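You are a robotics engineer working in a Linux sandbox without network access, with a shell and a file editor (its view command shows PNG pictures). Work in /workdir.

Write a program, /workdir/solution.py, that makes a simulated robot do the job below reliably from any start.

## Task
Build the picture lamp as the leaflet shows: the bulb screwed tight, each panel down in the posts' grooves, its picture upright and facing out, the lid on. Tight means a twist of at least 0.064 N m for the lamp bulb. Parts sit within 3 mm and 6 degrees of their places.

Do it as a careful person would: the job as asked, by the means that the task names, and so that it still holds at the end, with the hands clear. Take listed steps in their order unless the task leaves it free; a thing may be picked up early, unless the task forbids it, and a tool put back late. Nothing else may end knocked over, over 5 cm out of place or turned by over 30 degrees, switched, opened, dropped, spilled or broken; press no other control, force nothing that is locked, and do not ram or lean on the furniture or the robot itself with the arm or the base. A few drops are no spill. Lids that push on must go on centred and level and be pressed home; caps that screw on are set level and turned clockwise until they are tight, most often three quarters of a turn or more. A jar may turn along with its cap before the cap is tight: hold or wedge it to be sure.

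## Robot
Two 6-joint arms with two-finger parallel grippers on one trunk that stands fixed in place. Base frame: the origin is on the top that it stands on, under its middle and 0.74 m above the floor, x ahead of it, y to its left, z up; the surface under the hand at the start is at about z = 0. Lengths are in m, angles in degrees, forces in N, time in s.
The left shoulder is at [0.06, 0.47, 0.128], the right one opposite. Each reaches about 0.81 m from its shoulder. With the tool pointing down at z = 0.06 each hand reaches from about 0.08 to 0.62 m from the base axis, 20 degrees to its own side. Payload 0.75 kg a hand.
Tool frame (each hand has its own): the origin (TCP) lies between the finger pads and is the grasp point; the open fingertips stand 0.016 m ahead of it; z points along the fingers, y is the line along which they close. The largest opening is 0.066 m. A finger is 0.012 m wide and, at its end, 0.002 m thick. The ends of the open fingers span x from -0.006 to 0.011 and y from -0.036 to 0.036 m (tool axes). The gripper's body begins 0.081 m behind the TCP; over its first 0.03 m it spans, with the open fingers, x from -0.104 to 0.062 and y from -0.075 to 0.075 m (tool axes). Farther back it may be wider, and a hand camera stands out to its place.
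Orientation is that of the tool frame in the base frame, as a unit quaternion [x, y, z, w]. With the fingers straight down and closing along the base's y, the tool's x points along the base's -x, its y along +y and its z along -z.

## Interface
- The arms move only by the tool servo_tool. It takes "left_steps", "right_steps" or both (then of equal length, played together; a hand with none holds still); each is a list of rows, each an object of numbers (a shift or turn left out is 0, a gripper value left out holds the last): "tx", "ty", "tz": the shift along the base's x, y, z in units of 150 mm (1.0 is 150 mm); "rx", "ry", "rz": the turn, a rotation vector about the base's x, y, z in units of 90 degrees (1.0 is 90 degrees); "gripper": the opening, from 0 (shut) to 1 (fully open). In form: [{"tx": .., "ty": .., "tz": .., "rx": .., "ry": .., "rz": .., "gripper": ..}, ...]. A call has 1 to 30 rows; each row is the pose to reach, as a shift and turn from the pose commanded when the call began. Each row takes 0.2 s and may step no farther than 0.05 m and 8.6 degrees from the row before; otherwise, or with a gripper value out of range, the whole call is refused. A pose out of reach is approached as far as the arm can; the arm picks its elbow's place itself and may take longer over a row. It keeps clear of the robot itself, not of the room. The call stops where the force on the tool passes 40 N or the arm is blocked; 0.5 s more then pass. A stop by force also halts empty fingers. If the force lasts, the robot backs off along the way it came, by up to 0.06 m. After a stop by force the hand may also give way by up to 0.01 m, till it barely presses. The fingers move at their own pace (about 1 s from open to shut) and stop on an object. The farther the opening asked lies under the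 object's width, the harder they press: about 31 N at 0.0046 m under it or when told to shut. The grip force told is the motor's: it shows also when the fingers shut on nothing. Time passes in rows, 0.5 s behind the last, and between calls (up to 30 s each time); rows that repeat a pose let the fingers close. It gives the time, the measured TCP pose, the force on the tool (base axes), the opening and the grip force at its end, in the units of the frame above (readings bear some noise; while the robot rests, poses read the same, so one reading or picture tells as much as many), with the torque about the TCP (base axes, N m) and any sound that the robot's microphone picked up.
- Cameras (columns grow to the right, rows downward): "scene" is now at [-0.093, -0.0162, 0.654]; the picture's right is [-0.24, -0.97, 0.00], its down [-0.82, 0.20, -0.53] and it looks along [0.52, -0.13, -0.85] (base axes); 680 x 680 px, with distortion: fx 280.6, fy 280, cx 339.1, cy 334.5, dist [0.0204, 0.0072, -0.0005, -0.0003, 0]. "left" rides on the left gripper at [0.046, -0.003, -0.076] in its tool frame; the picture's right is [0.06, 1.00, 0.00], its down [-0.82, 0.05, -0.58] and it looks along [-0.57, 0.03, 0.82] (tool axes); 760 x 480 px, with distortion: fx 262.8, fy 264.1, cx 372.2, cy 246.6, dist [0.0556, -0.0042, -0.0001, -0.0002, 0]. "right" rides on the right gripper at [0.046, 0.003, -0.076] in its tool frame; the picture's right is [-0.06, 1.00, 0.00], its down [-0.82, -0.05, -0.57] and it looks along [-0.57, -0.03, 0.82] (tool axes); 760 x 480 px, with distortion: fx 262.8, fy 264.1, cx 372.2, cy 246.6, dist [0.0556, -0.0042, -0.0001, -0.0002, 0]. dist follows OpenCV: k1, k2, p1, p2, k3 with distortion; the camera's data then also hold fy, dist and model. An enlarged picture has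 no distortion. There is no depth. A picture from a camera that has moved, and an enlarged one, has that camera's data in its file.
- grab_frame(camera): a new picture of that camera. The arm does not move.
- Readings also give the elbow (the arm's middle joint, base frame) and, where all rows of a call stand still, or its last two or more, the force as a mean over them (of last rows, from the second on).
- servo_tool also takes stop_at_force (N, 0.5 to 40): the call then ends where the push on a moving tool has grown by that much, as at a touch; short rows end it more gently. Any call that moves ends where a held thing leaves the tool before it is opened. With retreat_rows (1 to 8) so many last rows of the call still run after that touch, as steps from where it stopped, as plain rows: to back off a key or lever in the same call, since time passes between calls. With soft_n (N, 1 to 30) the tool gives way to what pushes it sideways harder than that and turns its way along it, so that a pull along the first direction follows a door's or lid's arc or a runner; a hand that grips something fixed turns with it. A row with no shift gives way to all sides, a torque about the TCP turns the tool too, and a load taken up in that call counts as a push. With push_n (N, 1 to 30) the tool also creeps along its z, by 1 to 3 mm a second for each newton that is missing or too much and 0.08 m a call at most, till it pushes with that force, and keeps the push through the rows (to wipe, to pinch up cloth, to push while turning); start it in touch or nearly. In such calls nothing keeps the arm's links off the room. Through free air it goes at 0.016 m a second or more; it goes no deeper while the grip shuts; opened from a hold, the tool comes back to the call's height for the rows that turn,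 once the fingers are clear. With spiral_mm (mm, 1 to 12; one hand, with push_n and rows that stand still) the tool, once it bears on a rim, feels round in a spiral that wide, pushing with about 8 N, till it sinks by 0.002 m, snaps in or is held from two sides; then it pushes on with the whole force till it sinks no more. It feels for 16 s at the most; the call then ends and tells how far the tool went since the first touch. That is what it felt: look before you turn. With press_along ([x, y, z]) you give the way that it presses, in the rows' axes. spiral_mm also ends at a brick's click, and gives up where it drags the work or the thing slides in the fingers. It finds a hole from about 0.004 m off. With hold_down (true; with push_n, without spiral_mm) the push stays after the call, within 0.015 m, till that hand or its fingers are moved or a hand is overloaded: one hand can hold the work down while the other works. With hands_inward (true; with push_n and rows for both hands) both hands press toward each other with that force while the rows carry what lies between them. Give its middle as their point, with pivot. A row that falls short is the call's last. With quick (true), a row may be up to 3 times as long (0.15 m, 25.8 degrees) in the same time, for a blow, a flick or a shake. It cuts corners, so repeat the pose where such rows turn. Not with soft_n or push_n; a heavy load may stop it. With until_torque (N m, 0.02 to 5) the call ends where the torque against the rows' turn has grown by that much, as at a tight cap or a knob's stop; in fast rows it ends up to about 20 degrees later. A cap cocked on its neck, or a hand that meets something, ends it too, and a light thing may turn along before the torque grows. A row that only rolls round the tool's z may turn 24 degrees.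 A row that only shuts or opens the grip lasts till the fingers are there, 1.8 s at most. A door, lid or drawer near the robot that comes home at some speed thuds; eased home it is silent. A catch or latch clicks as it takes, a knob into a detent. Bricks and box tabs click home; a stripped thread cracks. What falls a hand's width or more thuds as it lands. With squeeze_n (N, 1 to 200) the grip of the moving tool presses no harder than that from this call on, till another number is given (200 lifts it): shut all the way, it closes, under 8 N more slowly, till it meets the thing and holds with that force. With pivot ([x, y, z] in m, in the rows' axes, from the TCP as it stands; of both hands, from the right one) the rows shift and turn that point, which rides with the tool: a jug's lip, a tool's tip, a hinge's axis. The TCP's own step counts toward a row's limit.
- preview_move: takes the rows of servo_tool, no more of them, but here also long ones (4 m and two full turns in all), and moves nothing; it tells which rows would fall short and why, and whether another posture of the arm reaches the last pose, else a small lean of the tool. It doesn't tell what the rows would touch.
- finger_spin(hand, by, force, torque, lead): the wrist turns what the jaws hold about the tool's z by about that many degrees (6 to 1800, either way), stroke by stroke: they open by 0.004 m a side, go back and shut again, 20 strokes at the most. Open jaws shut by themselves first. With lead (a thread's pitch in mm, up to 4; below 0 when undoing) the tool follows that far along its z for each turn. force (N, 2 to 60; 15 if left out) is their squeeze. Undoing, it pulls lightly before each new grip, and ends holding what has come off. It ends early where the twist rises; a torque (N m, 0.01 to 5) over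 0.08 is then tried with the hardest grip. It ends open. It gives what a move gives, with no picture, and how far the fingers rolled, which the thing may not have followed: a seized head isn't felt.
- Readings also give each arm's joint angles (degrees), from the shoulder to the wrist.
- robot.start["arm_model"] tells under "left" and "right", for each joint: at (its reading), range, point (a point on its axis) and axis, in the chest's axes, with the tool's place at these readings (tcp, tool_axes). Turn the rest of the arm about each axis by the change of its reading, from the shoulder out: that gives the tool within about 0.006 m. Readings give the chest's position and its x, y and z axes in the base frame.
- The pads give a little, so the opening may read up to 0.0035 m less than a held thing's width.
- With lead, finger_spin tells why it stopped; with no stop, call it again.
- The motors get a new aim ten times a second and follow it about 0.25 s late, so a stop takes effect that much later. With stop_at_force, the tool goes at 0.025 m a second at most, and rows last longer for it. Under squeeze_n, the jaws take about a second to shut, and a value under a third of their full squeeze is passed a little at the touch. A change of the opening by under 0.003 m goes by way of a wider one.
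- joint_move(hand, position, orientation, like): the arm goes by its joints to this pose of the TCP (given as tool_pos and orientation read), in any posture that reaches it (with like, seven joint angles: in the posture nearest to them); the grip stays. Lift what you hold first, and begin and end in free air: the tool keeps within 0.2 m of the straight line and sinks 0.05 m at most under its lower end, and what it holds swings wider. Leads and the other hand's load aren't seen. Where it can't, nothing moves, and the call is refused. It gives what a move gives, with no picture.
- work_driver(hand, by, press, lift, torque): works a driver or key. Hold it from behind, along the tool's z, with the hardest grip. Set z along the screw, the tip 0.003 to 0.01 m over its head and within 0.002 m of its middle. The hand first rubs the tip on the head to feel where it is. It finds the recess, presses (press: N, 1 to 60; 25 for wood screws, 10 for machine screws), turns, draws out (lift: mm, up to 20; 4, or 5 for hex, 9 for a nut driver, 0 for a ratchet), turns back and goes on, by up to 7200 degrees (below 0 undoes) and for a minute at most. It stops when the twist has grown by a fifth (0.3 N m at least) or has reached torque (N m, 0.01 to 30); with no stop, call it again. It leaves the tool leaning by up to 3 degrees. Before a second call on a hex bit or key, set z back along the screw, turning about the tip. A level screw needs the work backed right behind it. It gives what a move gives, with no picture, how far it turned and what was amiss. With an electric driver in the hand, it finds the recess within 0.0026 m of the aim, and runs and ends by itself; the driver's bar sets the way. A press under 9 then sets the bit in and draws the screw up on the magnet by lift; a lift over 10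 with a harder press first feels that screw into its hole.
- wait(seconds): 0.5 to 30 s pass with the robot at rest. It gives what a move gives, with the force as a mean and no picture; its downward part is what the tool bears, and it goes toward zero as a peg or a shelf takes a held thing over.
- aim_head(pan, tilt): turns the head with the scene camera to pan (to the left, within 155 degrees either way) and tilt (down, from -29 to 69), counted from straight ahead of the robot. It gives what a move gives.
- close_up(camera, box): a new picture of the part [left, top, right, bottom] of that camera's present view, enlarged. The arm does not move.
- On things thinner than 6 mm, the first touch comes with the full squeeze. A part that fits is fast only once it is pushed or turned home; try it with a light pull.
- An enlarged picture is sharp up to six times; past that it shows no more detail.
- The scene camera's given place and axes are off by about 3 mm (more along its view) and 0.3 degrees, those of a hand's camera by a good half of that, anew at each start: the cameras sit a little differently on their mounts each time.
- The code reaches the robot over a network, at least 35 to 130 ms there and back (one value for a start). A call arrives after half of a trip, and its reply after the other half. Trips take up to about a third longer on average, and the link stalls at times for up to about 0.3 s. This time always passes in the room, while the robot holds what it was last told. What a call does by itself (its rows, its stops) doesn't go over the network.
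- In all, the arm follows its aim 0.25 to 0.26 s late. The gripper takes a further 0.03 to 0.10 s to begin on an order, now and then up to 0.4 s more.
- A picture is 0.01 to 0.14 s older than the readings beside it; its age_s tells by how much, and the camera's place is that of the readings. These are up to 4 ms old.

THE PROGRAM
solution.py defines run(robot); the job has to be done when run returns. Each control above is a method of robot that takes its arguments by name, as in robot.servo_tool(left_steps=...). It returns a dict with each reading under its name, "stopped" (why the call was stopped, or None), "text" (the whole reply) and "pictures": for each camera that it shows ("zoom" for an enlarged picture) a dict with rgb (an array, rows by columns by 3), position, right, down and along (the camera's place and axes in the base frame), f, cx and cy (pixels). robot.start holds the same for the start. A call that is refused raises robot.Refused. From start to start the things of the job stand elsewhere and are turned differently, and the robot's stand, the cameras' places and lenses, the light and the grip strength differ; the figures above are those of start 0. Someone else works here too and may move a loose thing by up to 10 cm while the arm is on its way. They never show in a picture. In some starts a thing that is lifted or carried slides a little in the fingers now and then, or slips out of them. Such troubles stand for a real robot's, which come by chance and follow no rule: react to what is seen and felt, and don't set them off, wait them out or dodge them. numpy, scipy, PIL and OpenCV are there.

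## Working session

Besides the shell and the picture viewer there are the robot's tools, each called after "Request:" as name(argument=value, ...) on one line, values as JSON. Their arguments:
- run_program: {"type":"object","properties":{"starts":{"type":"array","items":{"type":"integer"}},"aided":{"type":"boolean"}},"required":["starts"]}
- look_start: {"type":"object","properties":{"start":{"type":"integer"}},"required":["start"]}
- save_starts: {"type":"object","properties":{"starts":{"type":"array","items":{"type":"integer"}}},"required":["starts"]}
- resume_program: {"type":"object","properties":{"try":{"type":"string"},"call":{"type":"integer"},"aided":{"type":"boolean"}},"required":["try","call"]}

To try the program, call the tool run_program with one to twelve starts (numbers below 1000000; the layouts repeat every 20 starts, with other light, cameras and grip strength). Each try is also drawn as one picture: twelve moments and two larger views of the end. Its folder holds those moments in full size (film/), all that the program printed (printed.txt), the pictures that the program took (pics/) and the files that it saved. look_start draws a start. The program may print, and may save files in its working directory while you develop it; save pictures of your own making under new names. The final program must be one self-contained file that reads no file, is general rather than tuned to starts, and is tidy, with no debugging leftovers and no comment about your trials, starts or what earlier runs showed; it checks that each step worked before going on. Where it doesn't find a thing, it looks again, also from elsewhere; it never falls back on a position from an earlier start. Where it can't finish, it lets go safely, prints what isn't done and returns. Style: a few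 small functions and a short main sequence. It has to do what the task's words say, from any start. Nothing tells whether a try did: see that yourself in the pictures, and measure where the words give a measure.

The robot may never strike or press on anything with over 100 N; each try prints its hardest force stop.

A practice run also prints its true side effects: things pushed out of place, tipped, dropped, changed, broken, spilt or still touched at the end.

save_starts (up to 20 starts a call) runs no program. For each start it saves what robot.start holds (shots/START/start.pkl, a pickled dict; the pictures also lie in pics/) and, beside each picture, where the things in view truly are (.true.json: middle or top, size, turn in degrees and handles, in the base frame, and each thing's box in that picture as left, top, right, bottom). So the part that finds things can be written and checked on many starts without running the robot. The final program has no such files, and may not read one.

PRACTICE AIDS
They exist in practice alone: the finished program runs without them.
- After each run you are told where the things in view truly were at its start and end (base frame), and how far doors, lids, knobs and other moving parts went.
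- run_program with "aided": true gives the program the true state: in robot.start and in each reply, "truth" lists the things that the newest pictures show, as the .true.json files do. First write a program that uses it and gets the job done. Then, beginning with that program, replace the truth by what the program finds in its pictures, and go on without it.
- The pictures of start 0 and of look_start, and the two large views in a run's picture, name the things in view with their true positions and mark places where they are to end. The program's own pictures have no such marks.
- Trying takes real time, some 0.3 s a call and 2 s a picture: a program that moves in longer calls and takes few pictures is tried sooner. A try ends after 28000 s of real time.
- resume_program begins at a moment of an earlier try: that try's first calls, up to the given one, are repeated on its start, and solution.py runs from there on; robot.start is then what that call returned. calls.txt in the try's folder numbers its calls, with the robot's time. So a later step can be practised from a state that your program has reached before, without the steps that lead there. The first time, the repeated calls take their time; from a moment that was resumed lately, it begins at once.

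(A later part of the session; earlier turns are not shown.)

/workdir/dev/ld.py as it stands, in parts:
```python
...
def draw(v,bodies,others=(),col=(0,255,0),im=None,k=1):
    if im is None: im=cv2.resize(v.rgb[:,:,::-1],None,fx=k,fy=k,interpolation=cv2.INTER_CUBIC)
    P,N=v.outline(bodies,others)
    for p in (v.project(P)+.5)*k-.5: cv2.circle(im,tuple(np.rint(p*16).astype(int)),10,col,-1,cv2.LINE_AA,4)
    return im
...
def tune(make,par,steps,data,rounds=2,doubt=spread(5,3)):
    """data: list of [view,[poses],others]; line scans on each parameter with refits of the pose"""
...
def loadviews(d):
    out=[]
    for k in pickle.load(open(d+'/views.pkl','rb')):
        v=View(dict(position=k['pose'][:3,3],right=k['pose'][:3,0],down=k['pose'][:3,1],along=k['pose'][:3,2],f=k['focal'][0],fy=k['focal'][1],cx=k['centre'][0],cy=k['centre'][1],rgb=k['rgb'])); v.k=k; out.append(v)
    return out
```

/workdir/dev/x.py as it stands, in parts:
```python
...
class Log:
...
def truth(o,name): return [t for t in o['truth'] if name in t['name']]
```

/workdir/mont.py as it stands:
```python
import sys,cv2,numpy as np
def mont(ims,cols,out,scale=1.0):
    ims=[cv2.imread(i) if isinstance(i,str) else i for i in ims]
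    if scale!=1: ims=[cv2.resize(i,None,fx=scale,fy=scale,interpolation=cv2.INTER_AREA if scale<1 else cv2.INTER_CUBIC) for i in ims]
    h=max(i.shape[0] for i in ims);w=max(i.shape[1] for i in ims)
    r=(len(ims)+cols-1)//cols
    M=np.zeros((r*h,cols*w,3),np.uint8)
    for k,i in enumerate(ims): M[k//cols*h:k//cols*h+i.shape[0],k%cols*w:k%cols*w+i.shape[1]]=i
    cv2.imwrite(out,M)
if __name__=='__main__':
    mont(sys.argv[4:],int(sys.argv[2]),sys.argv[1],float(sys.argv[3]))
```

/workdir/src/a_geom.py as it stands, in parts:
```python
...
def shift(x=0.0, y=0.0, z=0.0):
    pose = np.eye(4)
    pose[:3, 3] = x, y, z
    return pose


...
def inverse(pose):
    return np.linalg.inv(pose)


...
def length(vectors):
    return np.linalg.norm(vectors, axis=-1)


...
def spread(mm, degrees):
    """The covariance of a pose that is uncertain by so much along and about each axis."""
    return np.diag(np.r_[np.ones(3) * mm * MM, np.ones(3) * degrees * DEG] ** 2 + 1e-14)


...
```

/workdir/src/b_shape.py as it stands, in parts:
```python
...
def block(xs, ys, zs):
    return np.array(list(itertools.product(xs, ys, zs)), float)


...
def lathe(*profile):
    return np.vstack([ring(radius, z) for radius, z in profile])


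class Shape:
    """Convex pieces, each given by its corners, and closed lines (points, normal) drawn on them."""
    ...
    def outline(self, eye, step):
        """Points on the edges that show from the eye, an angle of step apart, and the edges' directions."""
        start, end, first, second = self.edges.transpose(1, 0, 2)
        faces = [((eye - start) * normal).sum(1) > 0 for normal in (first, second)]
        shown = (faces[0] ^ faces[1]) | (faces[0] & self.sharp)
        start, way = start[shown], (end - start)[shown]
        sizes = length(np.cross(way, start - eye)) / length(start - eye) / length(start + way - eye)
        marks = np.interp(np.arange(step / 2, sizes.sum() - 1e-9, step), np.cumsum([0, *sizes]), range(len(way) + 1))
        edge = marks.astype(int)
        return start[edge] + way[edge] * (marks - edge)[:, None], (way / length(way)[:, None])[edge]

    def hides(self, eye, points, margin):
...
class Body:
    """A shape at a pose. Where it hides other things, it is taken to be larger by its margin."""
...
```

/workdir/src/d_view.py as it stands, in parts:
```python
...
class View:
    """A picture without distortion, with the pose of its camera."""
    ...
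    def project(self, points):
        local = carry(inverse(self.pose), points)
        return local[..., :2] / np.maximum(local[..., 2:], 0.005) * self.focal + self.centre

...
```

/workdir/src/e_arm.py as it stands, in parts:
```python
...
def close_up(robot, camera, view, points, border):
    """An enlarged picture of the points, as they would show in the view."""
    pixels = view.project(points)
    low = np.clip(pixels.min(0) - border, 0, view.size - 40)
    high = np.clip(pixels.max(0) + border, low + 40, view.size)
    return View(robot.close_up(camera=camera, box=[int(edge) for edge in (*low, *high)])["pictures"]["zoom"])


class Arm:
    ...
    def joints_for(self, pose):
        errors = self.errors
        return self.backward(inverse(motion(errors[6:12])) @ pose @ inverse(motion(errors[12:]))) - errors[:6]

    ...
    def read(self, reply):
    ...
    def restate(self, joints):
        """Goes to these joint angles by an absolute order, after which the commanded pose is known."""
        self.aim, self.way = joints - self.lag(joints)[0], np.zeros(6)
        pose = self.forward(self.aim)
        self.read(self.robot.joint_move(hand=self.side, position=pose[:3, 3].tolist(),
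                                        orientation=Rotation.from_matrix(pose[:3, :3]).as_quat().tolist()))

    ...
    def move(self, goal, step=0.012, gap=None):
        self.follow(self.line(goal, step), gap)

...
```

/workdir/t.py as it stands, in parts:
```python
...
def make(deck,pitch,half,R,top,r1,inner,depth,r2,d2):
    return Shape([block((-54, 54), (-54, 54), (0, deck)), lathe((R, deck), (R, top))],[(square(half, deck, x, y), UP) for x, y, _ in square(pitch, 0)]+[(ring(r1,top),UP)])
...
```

```bash
cd /workdir && grep -v '  line' runs/016_start20/printed.txt | head -36 | cut -c1-150; cd runs/016_start20; python3 ../../mont.py ../../v/a.png 3 0.66 f01.jpg f02.jpg f04.jpg f05.jpg f06.jpg f07.jpg f23.jpg f25.jpg f26.jpg
```

```text
0  left found 0.69 973 [ 4.3   6.07 -0.83  1.04 -0.54 -1.68]
1  left found 0.69 1029 [ 0.45  0.17  0.29  0.2  -0.12 -0.04]
[[33, 13], [34, 26]]
2 pick panel left found 0.83 245 [ 0.81 -5.91  1.74  0.14 -0.45  0.48]
miss [ 0.8   0.17  1.46 -0.    0.05  0.15]
gap 0.0021 33.2
3 held found 0.81 102 [-4.06  0.25 -0.85  0.11 -0.09  0.03] gap 0.0021
4 near left found 0.66 814 [ 0.45 -0.46  0.03 -0.06  0.14  0.03]
5 held found 0.80 103 [-0.03 -0.04  0.24 -0.06 -0.03  0.07] gap 0.0021
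  dip [ 0.42  0.29 -6.34  0.56 -0.06 -0.05] [ 0.03 -0.02  0.42  0.06 -0.37  0.01]
in [ -0.09  -0.16 -16.5    0.07  -0.04  -0.09] [3.4, -13.7, 3.6]
in [-0.06 -1.52  2.07 -0.74 -0.03 -0.08] [2.9, -11.2, 12.8]
8  left found 0.67 1039 [ 0.04 -0.11 -0.13  0.05  0.01 -0.11]
[[52, 36], [29, 36]]
9 pick panel left found 0.79 251 [ 1.51 -0.09  1.44  0.27 -0.26  0.38]
miss [-0.06  0.17 -0.07  0.05 -0.05  0.  ]
gap 0.0018 33.3
10 held found 0.84 110 [-0.23  0.25 -1.22  0.08 -0.01  0.  ] gap 0.0018
11 near left found 0.69 922 [ 0.06 -0.36  0.89 -0.1  -0.12  0.07]
12 held found 0.81 110 [-0.12 -0.02  0.28 -0.08 -0.02  0.  ] gap 0.0018
  dip [-0.01 -0.51 -3.24  0.58  0.11 -0.07] [-0.07 -0.09  0.01  0.01  0.06 -0.08]
in [  0.53  -1.52 -15.18  -0.12   0.    -0.03] [1.9, -9.9, 3.1]
in [ 0.32 -2.71  1.72 -0.57 -0.03  0.14] [0.6, -5.8, 10.1]
13  left found 0.65 1075 [ 0.41  0.04 -0.26  0.07 -0.01  0.04]
[[47, 31], [22, 3]]
14 pick panel left found 0.83 250 [ 0.83 -0.31  0.58  0.22 -0.24  0.37]
miss [-0.84  0.68 -1.28 -0.14 -0.08  0.1 ]
gap 0.0019 32.7
15 held found 0.79 113 [-0.69  0.31 -0.66  0.08  0.05 -0.03] gap 0.0019
16 near left found 0.68 926 [0.05 1.09 0.47 0.47 0.04 0.12]
17 held found 0.83 113 [ 0.07 -0.06 -0.45 -0.01 -0.    0.08] gap 0.0019
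  dip [ 0.49  1.37 -4.63 -0.03 -0.03 -0.11] [ 0.03  0.02  0.06 -0.04  0.19  0.1 ]
in [  0.49  -0.05 -15.22  -0.11  -0.11  -0.08] [0.4, -2.9, -0.1]
in [ 0.19 -0.03  1.34 -0.14 -0.04  0.01] [1.0, -5.9, 8.6]
18  left found 0.62 1058 [-0.61  0.47 -0.13  0.02  0.09 -0.01]
[[48, 8], [44, 9]]
```

View /workdir/v/a.png

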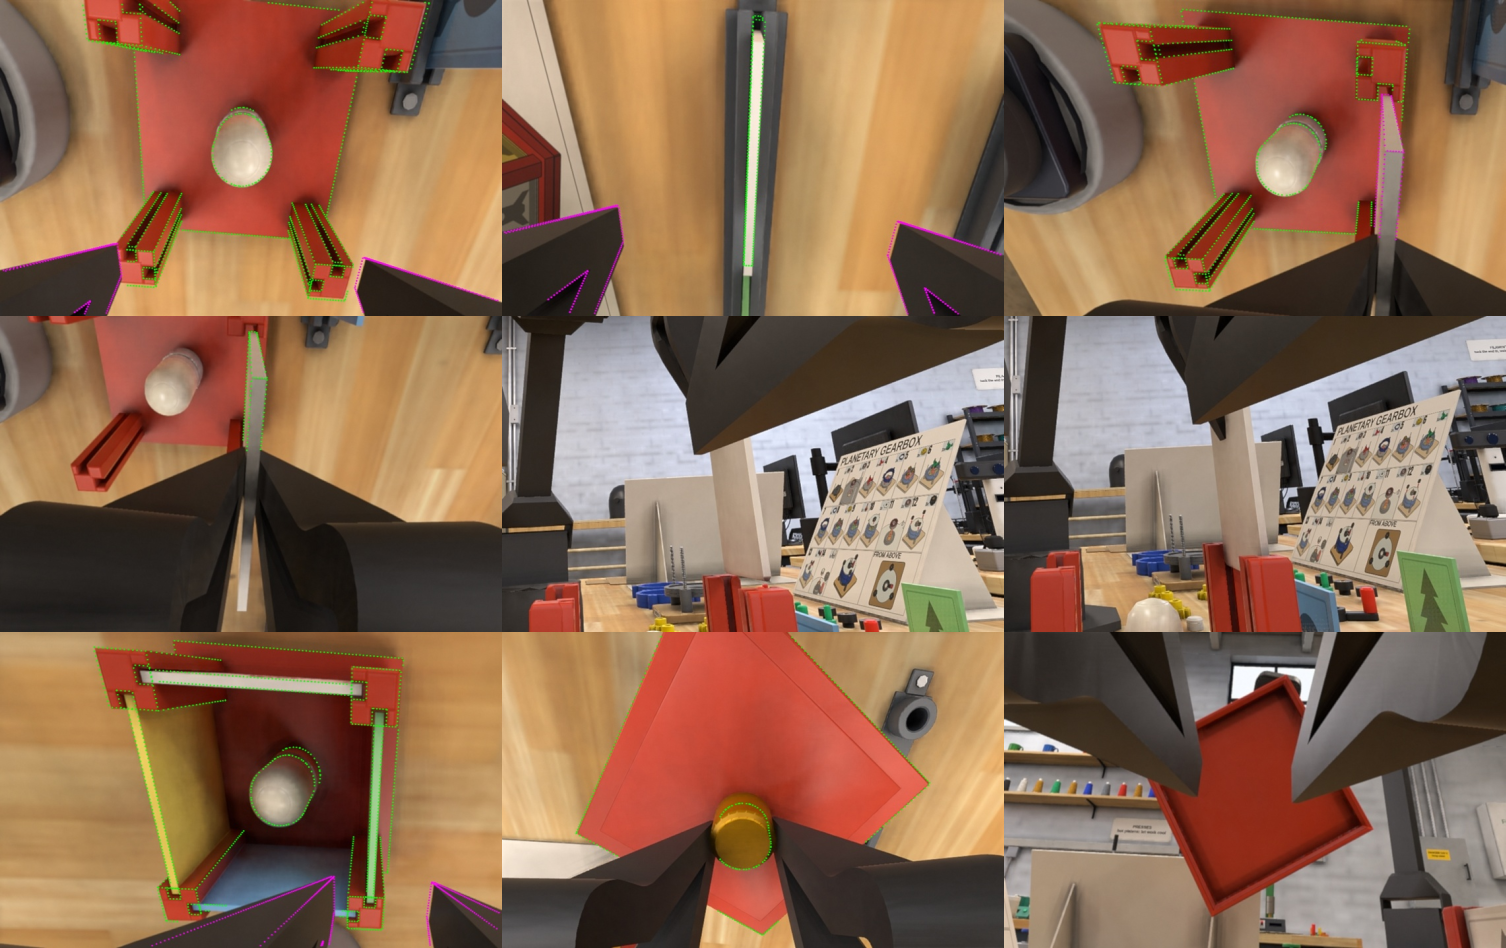

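```bash
cd /workdir && python3 - <<'E'
import cv2,sys
sys.path.insert(0,'dev')
from ld import *
V=loadviews('runs/014_start20'); W=loadviews('runs/016_start20'); X=loadviews('runs/008_start0')
def crop(v,x,y,h,gam=1):
    im=v.rgb[max(y-h,0):y+h,x-h:x+h,::-1]/255.; return cv2.resize((255*im**gam).astype(np.uint8),(500,500),interpolation=cv2.INTER_CUBIC)
mont([crop(V[32],385,310,110),crop(V[8],372,340,110,.7),crop(V[9],400,380,50),crop(X[17],405,290,60),crop(W[26],420,130,70,.6),crop(W[6],390,420,58)],3,'v/a.png')
E
```

```text
(no output)
```

View /workdir/v/a.png

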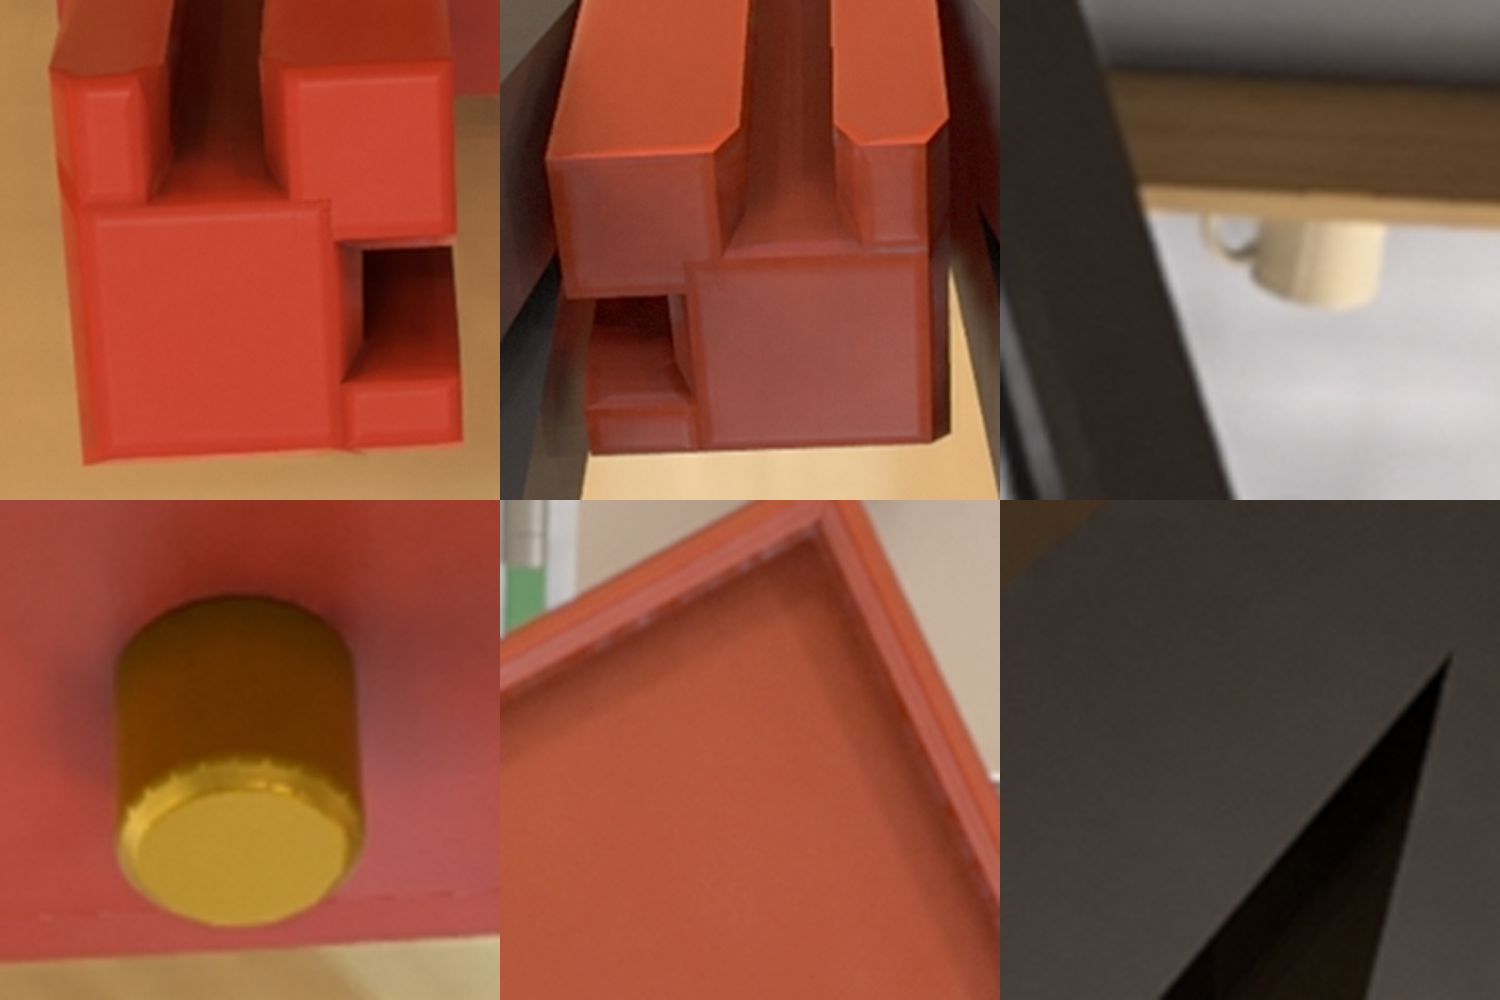

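```bash
cd /workdir && python3 - <<'E'
p='/workdir/src/b_shape.py'; s=open(p).read()
s=s.replace('''        return start[edge] + way[edge] * (marks - edge)[:, None], (way / length(way)[:, None])[edge]
''','''        points = start[edge] + way[edge] * (marks - edge)[:, None]
        seam = (self.distances(points) < 0.02 * MM).sum(0) > 1
        return points[~seam], (way / length(way)[:, None])[edge[~seam]]

    def distances(self, points):
        """For each piece, how far at least the points lie outside it."""
        return np.array([(points @ planes[:, :3].T + planes[:, 3]).max(1) for planes in self.planes])
''')
open(p,'w').write(s)
E
cat > t2.py <<'E'
import sys; sys.path.insert(0,'dev')
from ld import *
V=loadviews('runs/014_start20'); W=loadviews('runs/016_start20'); X=loadviews('runs/008_start0'); Y=loadviews('runs/011_start20')+loadviews('runs/009_start0')
def post(h,g,w1,w2,c,ch,ten):
    S=(ten,96-ch); T=(96,)
    lip=np.vstack([block((-h,g),(w2,h),S),block((-h,g),(w2+c,h-c),T)])
    return Shape([np.vstack([block((g,h),(g,h),S),block((g,h-c),(g,h-c),T)]),np.vstack([block((-h,w1),(-h,w1),S),block((-h,w1-c),(-h,w1-c),T)]),lip,lip[:,[1,0,2]]])
def lid(h,z0,zp,R,b,top): return Shape([block((-h,h),(-h,h),(0,z0)),lathe((R,zp),(R,top-b),(R-b,top))])
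def bulb(R,z1,z2,r3,r4,r5,zs): return Shape([lathe((3.5,0),(6.6,3.3),(6.6,17.8)),lathe((10.3,18),(R,z1),(R,z2),(r3,58.5),(r4,63),(r5,65))])
def panel(t,w): return Shape([block((-t,t),(-w,w),(0,82))])
def fingers(k): return [Body('f',FINGER,k['tool']@np.diag([1,s,1,1])@shift(y=k['gap']/2),.0015) for s in(1,-1)] if 'tool' in k else []
ims=[]
def go(make,par,steps,views,show):
    sh=make(**par); data=[]
    for v in views:
        T=v.k['bodies'][0][1] if 'bodies' in v.k else v.k['T']; f=v.fit([Body('x',sh,T)],fingers(v.k),T,spread(4,1.5),.008,tries=40); print(v.k['tag'],round(f.found,2),end='; ')
        data.append([v,[f.move@T],fingers(v.k),spread(4,1.5)])
    print(); tune(make,par,steps,data,rounds=4); sh=make(**par)
    for i in show: D=data[i]; ims.append(draw(D[0],[Body('x',sh,D[1][0])],D[2]))
    for D in data:
        if D[0].k['tag']=='held': T=inverse(D[0].k['tool'])@D[1][0]; print('   held',T[:3,3]*1e3,T[:2,2]/DEG)
go(post,dict(h=8,g=-3,w1=-.15,w2=3.45,c=1,ch=3,ten=12),dict(g=.3,w1=.15,w2=.15,c=.2,ch=.5),[v for v in V if v.k['tag'] in('pick post','held','post')][:10]+[X[11]],[0,1])
go(lid,dict(h=53,z0=9,zp=24,R=10,b=1,top=42),dict(z0=1,zp=1,R=.4,b=.4),[X[9],X[16],X[17],W[24],W[25]],[2,4])
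go(bulb,dict(R=12.25,z1=20.7,z2=52.5,r3=10.8,r4=7.1,r5=3.2,zs=32),dict(R=.15,z1=.7,z2=1,r3=.3,r4=.4,r5=.5),[v for v in Y if v.k['tag'] in('pick bulb','held') and v.k['bodies'][0][0]=='bulb'][:5]+[X[14],X[15]],[1])
go(panel,dict(t=1.5,w=35.5),dict(t=.06,w=.3),[v for v in W[:23] if v.k['tag'] in('pick panel','held')][3:],[1])
mont(ims,3,'v/a.png',.66)
E
OMP_NUM_THREADS=1 python3 t2.py
```

```text
pick post 0.72; held 0.74; held 0.69; post 0.69; pick post 0.7; held 0.81; held 0.7; post 0.6; pick post 0.71; held 0.82; post 0.74; 
{'h': 8, 'g': -3.0, 'w1': -0.34, 'w2': 3.38, 'c': 0.95, 'ch': 2.0, 'ten': 12} 0.781
{'h': 8, 'g': -3.04, 'w1': -0.39, 'w2': 3.4, 'c': 1.18, 'ch': 1.88, 'ten': 12} 0.838
{'h': 8, 'g': -3.05, 'w1': -0.39, 'w2': 3.39, 'c': 1.14, 'ch': 1.78, 'ten': 12} 0.834
{'h': 8, 'g': -3.05, 'w1': -0.41, 'w2': 3.39, 'c': 1.1, 'ch': 1.72, 'ten': 12} 0.835
   held [ 2.37  0.83 86.79] [-0.27 -1.11]
   held [ 2.43  0.63 87.82] [-0.63 -1.  ]
   held [ 3.64 -0.23 86.88] [-0.37 -0.28]
   held [ 3.56 -0.18 87.18] [-0.49 -0.33]
   held [ 0.55 -0.2  86.88] [ 0.21 -0.31]
scene lamp lid 0.82; lid 0.84; lid 0.82; pick lid 0.83; held 0.76; 
{'h': 53, 'z0': 8.59, 'zp': 25.04, 'R': 9.2, 'b': 1.03, 'top': 42} 0.825
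{'h': 53, 'z0': 8.22, 'zp': 25.19, 'R': 9.03, 'b': 0.88, 'top': 42} 0.82
{'h': 53, 'z0': 8.75, 'zp': 25.22, 'R': 9.08, 'b': 0.82, 'top': 42} 0.828
{'h': 53, 'z0': 8.77, 'zp': 24.58, 'R': 9.1, 'b': 0.92, 'top': 42} 0.833
   held [ 4.14 -0.53 44.73] [ 0.45 -0.33]
pick bulb 0.92; held 0.8; held 0.7; pick bulb 0.92; held 0.76; bulb 0.93; bulb 0.75; 
{'R': 12.26, 'z1': 20.18, 'z2': 52.48, 'r3': 10.77, 'r4': 6.97, 'r5': 2.67, 'zs': 32} 0.833
{'R': 12.3, 'z1': 19.89, 'z2': 52.44, 'r3': 10.76, 'r4': 6.94, 'r5': 2.64, 'zs': 32} 0.835
{'R': 12.32, 'z1': 19.83, 'z2': 52.38, 'r3': 10.76, 'r4': 6.96, 'r5': 2.64, 'zs': 32} 0.836
{'R': 12.32, 'z1': 20.01, 'z2': 52.41, 'r3': 10.75, 'r4': 6.95, 'r5': 2.32, 'zs': 32} 0.835
   held [-0.02 -0.39 49.78] [ 0.01 -0.25]
   held [ 0.18 -0.59 50.81] [-1.01  0.25]
   held [-0.12 -0.39 47.36] [0.78 0.05]
pick panel 0.79; held 0.86; held 0.81; pick panel 0.83; held 0.8; held 0.83; pick panel 0.72; held 0.85; held 0.86; 
{'t': 1.55, 'w': 35.29} 0.821
{'t': 1.57, 'w': 35.15} 0.824
{'t': 1.57, 'w': 35.29} 0.823
{'t': 1.58, 'w': 35.19} 0.825
   held [ 2.46  0.25 75.52] [-0.15  0.11]
   held [ 2.24  0.36 76.99] [-0.19  0.03]
   held [ 3.35  0.36 78.14] [-0.38  0.13]
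   held [ 3.37  0.26 77.53] [-0.33  0.09]
   held [ 3.01  0.05 78.36] [-0.23  0.35]
   held [ 2.88  0.29 78.78] [-0.18  0.08]
```

View /workdir/v/a.png

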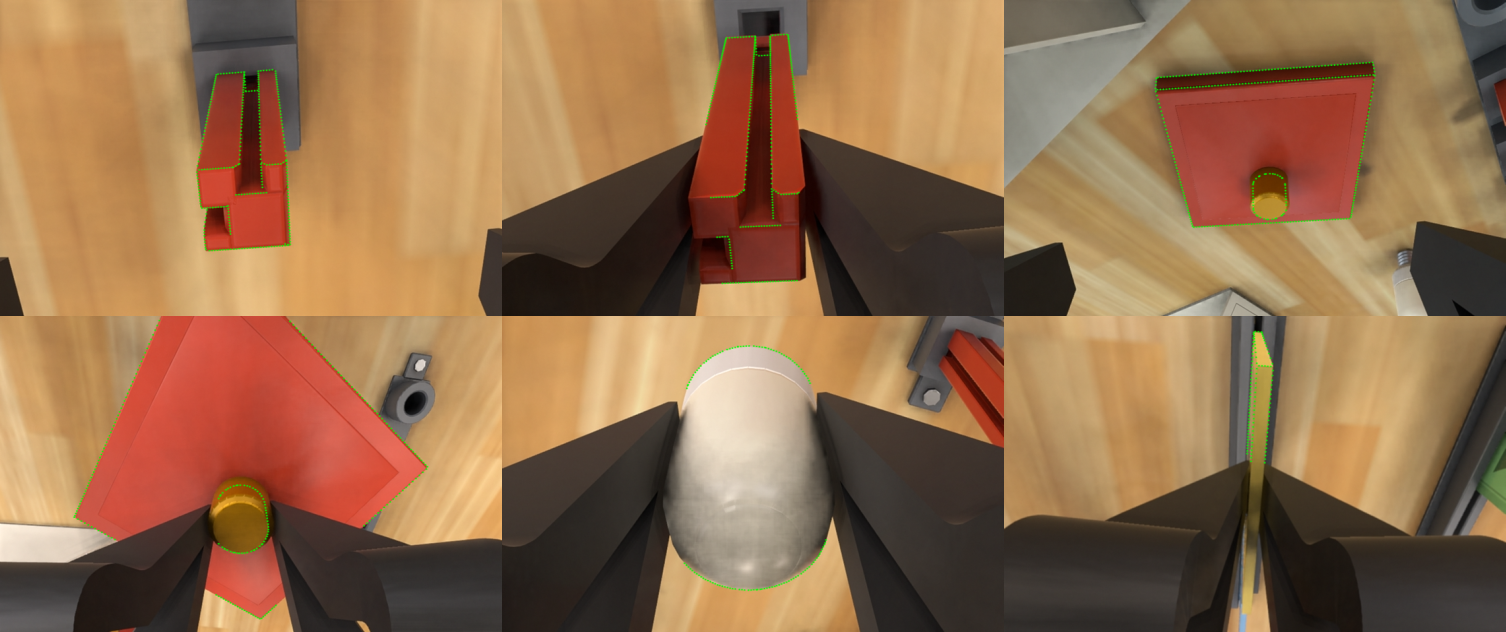

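```bash
cd /workdir && sed -i 's/^go(post/#go(post/; s/^go(bulb/#go(bulb/; s/^go(panel/#go(panel/; s/zp=24,R=10,b=1,top=42/zp=20,R=10.7,b=1.5,top=42/' t2.py && OMP_NUM_THREADS=1 python3 t2.py
cat > src/f_find.py <<'E'
# ---------------------------------------------------------------- finding the parts

AREA = np.array([[0.0, -0.48], [0.58, 0.48]])


def overview(robot, zoom=4):
    """The work area as one picture, put together from enlarged parts of the scene camera's view."""
    whole = robot.grab_frame(camera="scene")["pictures"]["scene"]
    plain, side = View(whole), len(whole["rgb"]) // zoom
    pixels = np.clip(plain.project(block(*AREA.T, (0, 0.06))), 0, plain.size)
    low, high = pixels.min(0), pixels.max(0)
    rgb = np.zeros((*(plain.size[::-1] * zoom), 3), np.uint8)
    for left, top in itertools.product(*(np.linspace(a, b - side, int((b - a) / (side - 8)) + 1).astype(int).tolist()
                                         for a, b in zip(low, high))):
        part = robot.close_up(camera="scene", box=[left, top, left + side, top + side])["pictures"]["zoom"]
        scale = zoom * whole["f"] / part["f"]
        place = np.c_[scale * np.eye(2), zoom * plain.centre - scale * np.array([part["cx"], part["cy"]])]
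        cv2.warpAffine(np.uint8(part["rgb"]), place, rgb.shape[1::-1], rgb, borderMode=cv2.BORDER_TRANSPARENT)
    return dict(whole, rgb=rgb, f=zoom * whole["f"], fy=zoom * whole["f"], cx=zoom * whole["cx"], cy=zoom * whole["cy"], dist=None)
E
cat > solution.py <<'E'
import sys; sys.path.insert(0,'/workdir/dev')
from ex import *
def run(robot):
    r=Log(robot); A={h:Arm(r,h) for h in('left','right')}
    for a in A.values(): a.restate(a.joints_for(a.home))
    r.aim_head(pan=0,tilt=62); p=overview(r); o=r.grab_frame(camera='scene'); cv2.imwrite('over.png',p.pop('rgb')[:,:,::-1]); pickle.dump((p,o['truth']),open('over.pkl','wb')); print(r.n)
    t=[t for t in truth(o,'leaflet') if abs(t['centre'][1])<.35]
    if t: cv2.imwrite('leaf.jpg',close_up(r,'scene',View(o['pictures']['scene']),np.array([t[0]['centre']]),95).rgb[:,:,::-1])
E
```

```text
scene lamp lid 0.83; lid 0.9; lid 0.83; pick lid 0.9; held 0.82; 
{'h': 53, 'z0': 9.56, 'zp': 21.01, 'R': 10.66, 'b': 2.3, 'top': 42} 0.859
{'h': 53, 'z0': 10.19, 'zp': 21.31, 'R': 10.74, 'b': 2.28, 'top': 42} 0.898
{'h': 53, 'z0': 10.23, 'zp': 21.56, 'R': 10.78, 'b': 2.29, 'top': 42} 0.9
{'h': 53, 'z0': 10.29, 'zp': 21.76, 'R': 10.8, 'b': 2.2, 'top': 42} 0.9
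   held [ 4.11 -0.5  46.19] [ 0.34 -0.24]
```

Request:
run_program(starts=[100,103,105,106,108,112,116,118], aided=true)

```text
start 100: the program ran to its end; ended at 7 s after 11 calls; force stops 0; side effects: none; picture: runs/017_start100/film.png
truly, at the start (base frame, m): lamp base middle [0.173, -0.069, 0.022], turned 137.0 degrees; corner post middle [0.24, -0.182, 0.053], turned 90.0 degrees; corner post middle [0.24, -0.229, 0.053], turned 90.0 degrees; corner post middle [0.24, -0.276, 0.053], turned 0.0 degrees; corner post middle [0.24, -0.323, 0.053], turned -90.0 degrees; white picture panel middle [0.371, 0.06, 0.044], turned -90.0 degrees; yellow picture panel middle [0.241, 0.165, 0.044], turned -90.0 degrees; blue picture panel middle [0.241, 0.06, 0.044], turned -90.0 degrees; green picture panel middle [0.371, 0.165, 0.044], turned -90.0 degrees; lamp lid middle [0.367, -0.341, 0.021], turned -120.0 degrees; lamp bulb middle [0.333, -0.193, 0.033], turned -163.0 degrees; leaflet middle [0.554, -0.013, 0.133], turned -86.0 degrees; wiring chart middle [0.47, -0.496, 0.098], turned 0.0 degrees; sun gear middle [0.32, 0.395, 0.028], turned -90.0 degrees; gearbox crank middle [0.41, 0.4, 0.016], turned -20.0 degrees; shaft cap middle [0.24, 0.405, 0.006], turned 0.0 degrees
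truly, at the end (base frame, m): lamp base middle [0.173, -0.069, 0.022], turned 137.0 degrees; corner post middle [0.24, -0.182, 0.053], turned 90.0 degrees; corner post middle [0.24, -0.229, 0.053], turned 90.0 degrees; corner post middle [0.24, -0.276, 0.053], turned 0.0 degrees; corner post middle [0.24, -0.323, 0.053], turned -90.0 degrees; white picture panel middle [0.371, 0.06, 0.044], turned -90.0 degrees; yellow picture panel middle [0.241, 0.165, 0.044], turned -90.0 degrees; blue picture panel middle [0.241, 0.06, 0.044], turned -90.0 degrees; green picture panel middle [0.371, 0.165, 0.044], turned -90.0 degrees; lamp lid middle [0.367, -0.341, 0.021], turned -120.0 degrees; lamp bulb middle [0.333, -0.193, 0.033], turned -163.0 degrees; sun gear middle [0.32, 0.395, 0.028], turned -90.0 degrees; shaft cap middle [0.24, 0.405, 0.006], turned 0.0 degrees; planet gear middle [0.298, 0.459, 0.009], turned -68.0 degrees; planet gear middle [0.232, 0.479, 0.009], turned -68.0 degrees; gearbox crank middle [0.41, 0.4, 0.016], turned -20.0 degrees
11

start 103: the program ran to its end; ended at 7 s after 13 calls; force stops 0; side effects: none; picture: runs/017_start103/film.png
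truly, at the start (base frame, m): lamp base middle [0.21, -0.015, 0.023], turned 150.0 degrees; corner post middle [0.19, -0.132, 0.053], turned 90.0 degrees; corner post middle [0.19, -0.179, 0.053], turned 90.0 degrees; corner post middle [0.19, -0.226, 0.053], turned 0.0 degrees; corner post middle [0.19, -0.273, 0.053], turned -90.0 degrees; white picture panel middle [0.321, 0.11, 0.044], turned -90.0 degrees; yellow picture panel middle [0.191, 0.215, 0.044], turned -90.0 degrees; blue picture panel middle [0.191, 0.11, 0.044], turned -90.0 degrees; green picture panel middle [0.321, 0.215, 0.044], turned -90.0 degrees; lamp lid middle [0.332, -0.213, 0.021], turned -133.0 degrees; lamp bulb middle [0.351, -0.032, 0.033], turned 31.0 degrees; leaflet middle [0.581, -0.001, 0.133], turned -91.0 degrees; wiring chart middle [0.42, -0.446, 0.098], turned 0.0 degrees; sun gear middle [0.27, 0.445, 0.028], turned -90.0 degrees; gearbox crank middle [0.36, 0.45, 0.016], turned -20.0 degrees; shaft cap middle [0.19, 0.455, 0.006], turned 0.0 degrees
truly, at the end (base frame, m): lamp base middle [0.21, -0.015, 0.023], turned 150.0 degrees; corner post middle [0.19, -0.132, 0.053], turned 90.0 degrees; corner post middle [0.19, -0.179, 0.053], turned 90.0 degrees; corner post middle [0.19, -0.226, 0.053], turned 0.0 degrees; corner post middle [0.19, -0.273, 0.053], turned -90.0 degrees; white picture panel middle [0.321, 0.11, 0.044], turned -90.0 degrees; yellow picture panel middle [0.191, 0.215, 0.044], turned -90.0 degrees; blue picture panel middle [0.191, 0.11, 0.044], turned -90.0 degrees; green picture panel middle [0.321, 0.215, 0.044], turned -90.0 degrees; lamp lid middle [0.332, -0.213, 0.021], turned -133.0 degrees; lamp bulb middle [0.351, -0.032, 0.033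], turned 31.0 degrees; wiring chart middle [0.42, -0.446, 0.098], turned 0.0 degrees; sun gear middle [0.27, 0.445, 0.028], turned -90.0 degrees; shaft cap middle [0.19, 0.455, 0.006], turned 0.0 degrees; gearbox crank middle [0.36, 0.45, 0.016], turned -20.0 degrees; planet gear middle [0.248, 0.509, 0.009], turned -68.0 degrees
13

start 105: the program ran to its end; ended at 5 s after 11 calls; force stops 0; side effects: none; picture: runs/017_start105/film.png
truly, at the start (base frame, m): lamp base middle [0.246, -0.073, 0.022], turned 162.0 degrees; corner post middle [0.24, -0.182, 0.053], turned 90.0 degrees; corner post middle [0.24, -0.229, 0.053], turned 90.0 degrees; corner post middle [0.24, -0.276, 0.053], turned 0.0 degrees; corner post middle [0.24, -0.323, 0.053], turned -90.0 degrees; white picture panel middle [0.371, 0.06, 0.044], turned -90.0 degrees; yellow picture panel middle [0.241, 0.165, 0.044], turned -90.0 degrees; blue picture panel middle [0.241, 0.06, 0.044], turned -90.0 degrees; green picture panel middle [0.371, 0.165, 0.044], turned -90.0 degrees; lamp lid middle [0.405, -0.283, 0.021], turned 162.0 degrees; lamp bulb middle [0.288, -0.389, 0.033], turned -160.0 degrees; middle carrier middle [0.383, 0.482, 0.02], turned -70.0 degrees; output carrier middle [0.368, 0.6, 0.03], turned -90.0 degrees; gearbox crank middle [0.41, 0.4, 0.016], turned -20.0 degrees; thumb nut middle [0.475, 0.495, 0.009], turned 0.0 degrees; sun gear middle [0.32, 0.395, 0.028], turned -90.0 degrees
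truly, at the end (base frame, m): lamp base middle [0.246, -0.073, 0.022], turned 162.0 degrees; corner post middle [0.24, -0.182, 0.053], turned 90.0 degrees; corner post middle [0.24, -0.229, 0.053], turned 90.0 degrees; corner post middle [0.24, -0.276, 0.053], turned 0.0 degrees; corner post middle [0.24, -0.323, 0.053], turned -90.0 degrees; white picture panel middle [0.371, 0.06, 0.044], turned -90.0 degrees; yellow picture panel middle [0.241, 0.165, 0.044], turned -90.0 degrees; blue picture panel middle [0.241, 0.06, 0.044], turned -90.0 degrees; green picture panel middle [0.371, 0.165, 0.044], turned -90.0 degrees; lamp lid middle [0.405, -0.283, 0.021], turned 162.0 degrees; lamp bulb middle [0.288, -0.389, 0.033], turned -160.0 degrees; sun gear middle [0.32, 0.395, 0.028], turned -90.0 degrees; shaft cap middle [0.24, 0.405, 0.006], turned 0.0 degrees; planet gear middle [0.298, 0.459, 0.009], turned -68.0 degrees; planet gear middle [0.232, 0.479, 0.009], turned -68.0 degrees; gearbox crank middle [0.41, 0.4, 0.016], turned -20.0 degrees
11

start 106: the program ran to its end; ended at 5 s after 14 calls; force stops 0; side effects: none; picture: runs/017_start106/film.png
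truly, at the start (base frame, m): lamp base middle [0.07, 0.17, 0.022], turned -117.0 degrees; corner post middle [0.24, 0.068, 0.053], turned 90.0 degrees; corner post middle [0.24, 0.021, 0.053], turned 90.0 degrees; corner post middle [0.24, -0.026, 0.053], turned 0.0 degrees; corner post middle [0.24, -0.073, 0.053], turned -90.0 degrees; white picture panel middle [0.371, 0.31, 0.044], turned -90.0 degrees; yellow picture panel middle [0.241, 0.415, 0.044], turned -90.0 degrees; blue picture panel middle [0.241, 0.31, 0.044], turned -90.0 degrees; green picture panel middle [0.371, 0.415, 0.044], turned -90.0 degrees; lamp lid middle [0.364, 0.072, 0.021], turned 150.0 degrees; lamp bulb middle [0.362, -0.096, 0.033], turned -101.0 degrees; wiring chart middle [0.47, -0.246, 0.098], turned 0.0 degrees; gearbox crank middle [0.41, 0.65, 0.016], turned -20.0 degrees; sun gear middle [0.32, 0.645, 0.028], turned -90.0 degrees; leaflet middle [0.601, 0.168, 0.133], turned -87.0 degrees; shaft cap middle [0.24, 0.655, 0.006], turned 0.0 degrees
truly, at the end (base frame, m): lamp base middle [0.07, 0.17, 0.022], turned -117.0 degrees; corner post middle [0.24, 0.068, 0.053], turned 90.0 degrees; corner post middle [0.24, 0.021, 0.053], turned 90.0 degrees; corner post middle [0.24, -0.026, 0.053], turned 0.0 degrees; corner post middle [0.24, -0.073, 0.053], turned -90.0 degrees; white picture panel middle [0.371, 0.31, 0.044], turned -90.0 degrees; yellow picture panel middle [0.241, 0.415, 0.044], turned -90.0 degrees; blue picture panel middle [0.241, 0.31, 0.044], turned -90.0 degrees; green picture panel middle [0.371, 0.415, 0.044], turned -90.0 degrees; lamp lid middle [0.364, 0.072, 0.021], turned 150.0 degrees; lamp bulb middle [0.362, -0.096, 0.033], turned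 -101.0 degrees; wiring chart middle [0.47, -0.246, 0.098], turned 0.0 degrees; sun gear middle [0.32, 0.645, 0.028], turned -90.0 degrees; shaft cap middle [0.24, 0.655, 0.006], turned 0.0 degrees; gearbox crank middle [0.41, 0.65, 0.016], turned -20.0 degrees; leaflet middle [0.601, 0.168, 0.133], turned -87.0 degrees
13

start 108: the program ran to its end; ended at 7 s after 11 calls; force stops 0; side effects: none; picture: runs/017_start108/film.png
truly, at the start (base frame, m): lamp base middle [0.382, 0.006, 0.022], turned 58.0 degrees; corner post middle [0.24, -0.082, 0.053], turned 90.0 degrees; corner post middle [0.24, -0.129, 0.053], turned 90.0 degrees; corner post middle [0.24, -0.176, 0.053], turned 0.0 degrees; corner post middle [0.24, -0.223, 0.053], turned -90.0 degrees; white picture panel middle [0.371, 0.16, 0.044], turned -90.0 degrees; yellow picture panel middle [0.241, 0.265, 0.044], turned -90.0 degrees; blue picture panel middle [0.241, 0.16, 0.044], turned -90.0 degrees; green picture panel middle [0.371, 0.265, 0.044], turned -90.0 degrees; lamp lid middle [0.109, -0.108, 0.021], turned -71.0 degrees; lamp bulb middle [0.325, -0.222, 0.033], turned 14.0 degrees; leaflet middle [0.601, 0.018, 0.133], turned -97.0 degrees; wiring chart middle [0.47, -0.396, 0.098], turned 0.0 degrees; sun gear middle [0.32, 0.495, 0.028], turned -90.0 degrees
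truly, at the end (base frame, m): lamp base middle [0.382, 0.006, 0.022], turned 58.0 degrees; corner post middle [0.24, -0.082, 0.053], turned 90.0 degrees; corner post middle [0.24, -0.129, 0.053], turned 90.0 degrees; corner post middle [0.24, -0.176, 0.053], turned 0.0 degrees; corner post middle [0.24, -0.223, 0.053], turned -90.0 degrees; white picture panel middle [0.371, 0.16, 0.044], turned -90.0 degrees; yellow picture panel middle [0.241, 0.265, 0.044], turned -90.0 degrees; blue picture panel middle [0.241, 0.16, 0.044], turned -90.0 degrees; green picture panel middle [0.371, 0.265, 0.044], turned -90.0 degrees; lamp lid middle [0.109, -0.108, 0.021], turned -71.0 degrees; lamp bulb middle [0.325, -0.222, 0.033], turned 14.0 degrees; wiring chart middle [0.47, -0.396, 0.098], turned 0.0 degrees; sun gear middle [0.32, 0.495, 0.028], turned -90.0 degrees; shaft cap middle [0.24, 0.505, 0.006], turned 0.0 degrees; gearbox crank middle [0.41, 0.5, 0.016], turned -20.0 degrees; planet gear middle [0.298, 0.559, 0.009], turned -68.0 degrees
11

start 112: the program ran to its end; ended at 6 s after 11 calls; force stops 0; side effects: none; picture: runs/017_start112/film.png
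truly, at the start (base frame, m): lamp base middle [0.316, -0.09, 0.022], turned 6.0 degrees; corner post middle [0.19, -0.182, 0.053], turned 90.0 degrees; corner post middle [0.19, -0.229, 0.053], turned 90.0 degrees; corner post middle [0.19, -0.276, 0.053], turned 0.0 degrees; corner post middle [0.19, -0.323, 0.053], turned -90.0 degrees; white picture panel middle [0.321, 0.06, 0.044], turned -90.0 degrees; yellow picture panel middle [0.191, 0.165, 0.044], turned -90.0 degrees; blue picture panel middle [0.191, 0.06, 0.044], turned -90.0 degrees; green picture panel middle [0.321, 0.165, 0.044], turned -90.0 degrees; lamp lid middle [0.081, -0.222, 0.021], turned -144.0 degrees; lamp bulb middle [0.154, -0.098, 0.033], turned -167.0 degrees; leaflet middle [0.545, -0.125, 0.133], turned -96.0 degrees; wiring chart middle [0.42, -0.496, 0.098], turned 0.0 degrees; gearbox crank middle [0.36, 0.4, 0.016], turned -20.0 degrees; sun gear middle [0.27, 0.395, 0.028], turned -90.0 degrees; shaft cap middle [0.19, 0.405, 0.006], turned 0.0 degrees
truly, at the end (base frame, m): lamp base middle [0.316, -0.09, 0.022], turned 6.0 degrees; corner post middle [0.19, -0.182, 0.053], turned 90.0 degrees; corner post middle [0.19, -0.229, 0.053], turned 90.0 degrees; corner post middle [0.19, -0.276, 0.053], turned 0.0 degrees; corner post middle [0.19, -0.323, 0.053], turned -90.0 degrees; white picture panel middle [0.321, 0.06, 0.044], turned -90.0 degrees; yellow picture panel middle [0.191, 0.165, 0.044], turned -90.0 degrees; blue picture panel middle [0.191, 0.06, 0.044], turned -90.0 degrees; green picture panel middle [0.321, 0.165, 0.044], turned -90.0 degrees; lamp lid middle [0.081, -0.222, 0.021], turned -144.0 degrees; lamp bulb middle [0.154, -0.098, 0.033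], turned -167.0 degrees; sun gear middle [0.27, 0.395, 0.028], turned -90.0 degrees; shaft cap middle [0.19, 0.405, 0.006], turned 0.0 degrees; planet gear middle [0.248, 0.459, 0.009], turned -68.0 degrees; gearbox crank middle [0.36, 0.4, 0.016], turned -20.0 degrees; middle carrier middle [0.333, 0.482, 0.02], turned -70.0 degrees
11

start 116: the program ran to its end; ended at 6 s after 13 calls; force stops 0; side effects: none; picture: runs/017_start116/film.png
truly, at the start (base frame, m): lamp base middle [0.07, 0.143, 0.022], turned 116.0 degrees; corner post middle [0.24, -0.032, 0.053], turned 90.0 degrees; corner post middle [0.24, -0.079, 0.053], turned 90.0 degrees; corner post middle [0.24, -0.126, 0.053], turned 0.0 degrees; corner post middle [0.24, -0.173, 0.053], turned -90.0 degrees; white picture panel middle [0.371, 0.21, 0.044], turned -90.0 degrees; yellow picture panel middle [0.241, 0.315, 0.044], turned -90.0 degrees; blue picture panel middle [0.241, 0.21, 0.044], turned -90.0 degrees; green picture panel middle [0.371, 0.315, 0.044], turned -90.0 degrees; lamp lid middle [0.387, -0.187, 0.021], turned -171.0 degrees; lamp bulb middle [0.473, -0.042, 0.033], turned -9.0 degrees; wiring chart middle [0.47, -0.346, 0.098], turned 0.0 degrees; sun gear middle [0.32, 0.545, 0.028], turned -90.0 degrees; gearbox crank middle [0.41, 0.55, 0.016], turned -20.0 degrees; shaft cap middle [0.24, 0.555, 0.006], turned 0.0 degrees; leaflet middle [0.626, 0.164, 0.133], turned -87.0 degrees
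truly, at the end (base frame, m): lamp base middle [0.07, 0.143, 0.022], turned 116.0 degrees; corner post middle [0.24, -0.032, 0.053], turned 90.0 degrees; corner post middle [0.24, -0.079, 0.053], turned 90.0 degrees; corner post middle [0.24, -0.126, 0.053], turned 0.0 degrees; corner post middle [0.24, -0.173, 0.053], turned -90.0 degrees; white picture panel middle [0.371, 0.21, 0.044], turned -90.0 degrees; yellow picture panel middle [0.241, 0.315, 0.044], turned -90.0 degrees; blue picture panel middle [0.241, 0.21, 0.044], turned -90.0 degrees; green picture panel middle [0.371, 0.315, 0.044], turned -90.0 degrees; lamp lid middle [0.387, -0.187, 0.021], turned -171.0 degrees; lamp bulb middle [0.473, -0.042, 0.033], turned -9.0 degrees; wiring chart middle [0.47, -0.346, 0.098], turned 0.0 degrees; sun gear middle [0.32, 0.545, 0.028], turned -90.0 degrees; shaft cap middle [0.24, 0.555, 0.006], turned 0.0 degrees; gearbox crank middle [0.41, 0.55, 0.016], turned -20.0 degrees; planet gear middle [0.298, 0.609, 0.009], turned -68.0 degrees
13

start 118: the program ran to its end; ended at 6 s after 12 calls; force stops 0; side effects: none; picture: runs/017_start118/film.png
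truly, at the start (base frame, m): lamp base middle [0.382, -0.182, 0.022], turned -74.0 degrees; corner post middle [0.24, -0.032, 0.053], turned 90.0 degrees; corner post middle [0.24, -0.079, 0.053], turned 90.0 degrees; corner post middle [0.24, -0.126, 0.053], turned 0.0 degrees; corner post middle [0.24, -0.173, 0.053], turned -90.0 degrees; white picture panel middle [0.371, 0.21, 0.044], turned -90.0 degrees; yellow picture panel middle [0.241, 0.315, 0.044], turned -90.0 degrees; blue picture panel middle [0.241, 0.21, 0.044], turned -90.0 degrees; green picture panel middle [0.371, 0.315, 0.044], turned -90.0 degrees; lamp lid middle [0.108, 0.109, 0.021], turned 174.0 degrees; lamp bulb middle [0.323, -0.01, 0.033], turned -58.0 degrees; leaflet middle [0.533, 0.181, 0.133], turned -84.0 degrees; wiring chart middle [0.47, -0.346, 0.098], turned 0.0 degrees
truly, at the end (base frame, m): lamp base middle [0.382, -0.182, 0.022], turned -74.0 degrees; corner post middle [0.24, -0.032, 0.053], turned 90.0 degrees; corner post middle [0.24, -0.079, 0.053], turned 90.0 degrees; corner post middle [0.24, -0.126, 0.053], turned 0.0 degrees; corner post middle [0.24, -0.173, 0.053], turned -90.0 degrees; white picture panel middle [0.371, 0.21, 0.044], turned -90.0 degrees; yellow picture panel middle [0.241, 0.315, 0.044], turned -90.0 degrees; blue picture panel middle [0.241, 0.21, 0.044], turned -90.0 degrees; green picture panel middle [0.371, 0.315, 0.044], turned -90.0 degrees; lamp lid middle [0.108, 0.109, 0.021], turned 174.0 degrees; lamp bulb middle [0.323, -0.01, 0.033], turned -58.0 degrees; wiring chart middle [0.47, -0.346, 0.098], turned 0.0 degrees; sun gear middle [0.32, 0.545, 0.028], turned -90.0 degrees; shaft cap middle [0.24, 0.555, 0.006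], turned 0.0 degrees; gearbox crank middle [0.41, 0.55, 0.016], turned -20.0 degrees; leaflet middle [0.533, 0.181, 0.133], turned -84.0 degrees
11
```

```bash
cd /workdir && python3 - <<'E'
import cv2,glob,numpy as np
from mont import mont
ims=[]
for f in sorted(glob.glob('runs/017*/over.png')):
    im=cv2.imread(f); ims.append(cv2.resize(im[880:1900,450:2270],(546,306),interpolation=cv2.INTER_AREA))
mont(ims[:6],3,'v/a.png')
mont([cv2.imread(f)[60:600] for f in sorted(glob.glob('runs/017*/leaf.jpg'))[:6]],3,'v/b.png',.75)
E
```

```text
(no output)
```

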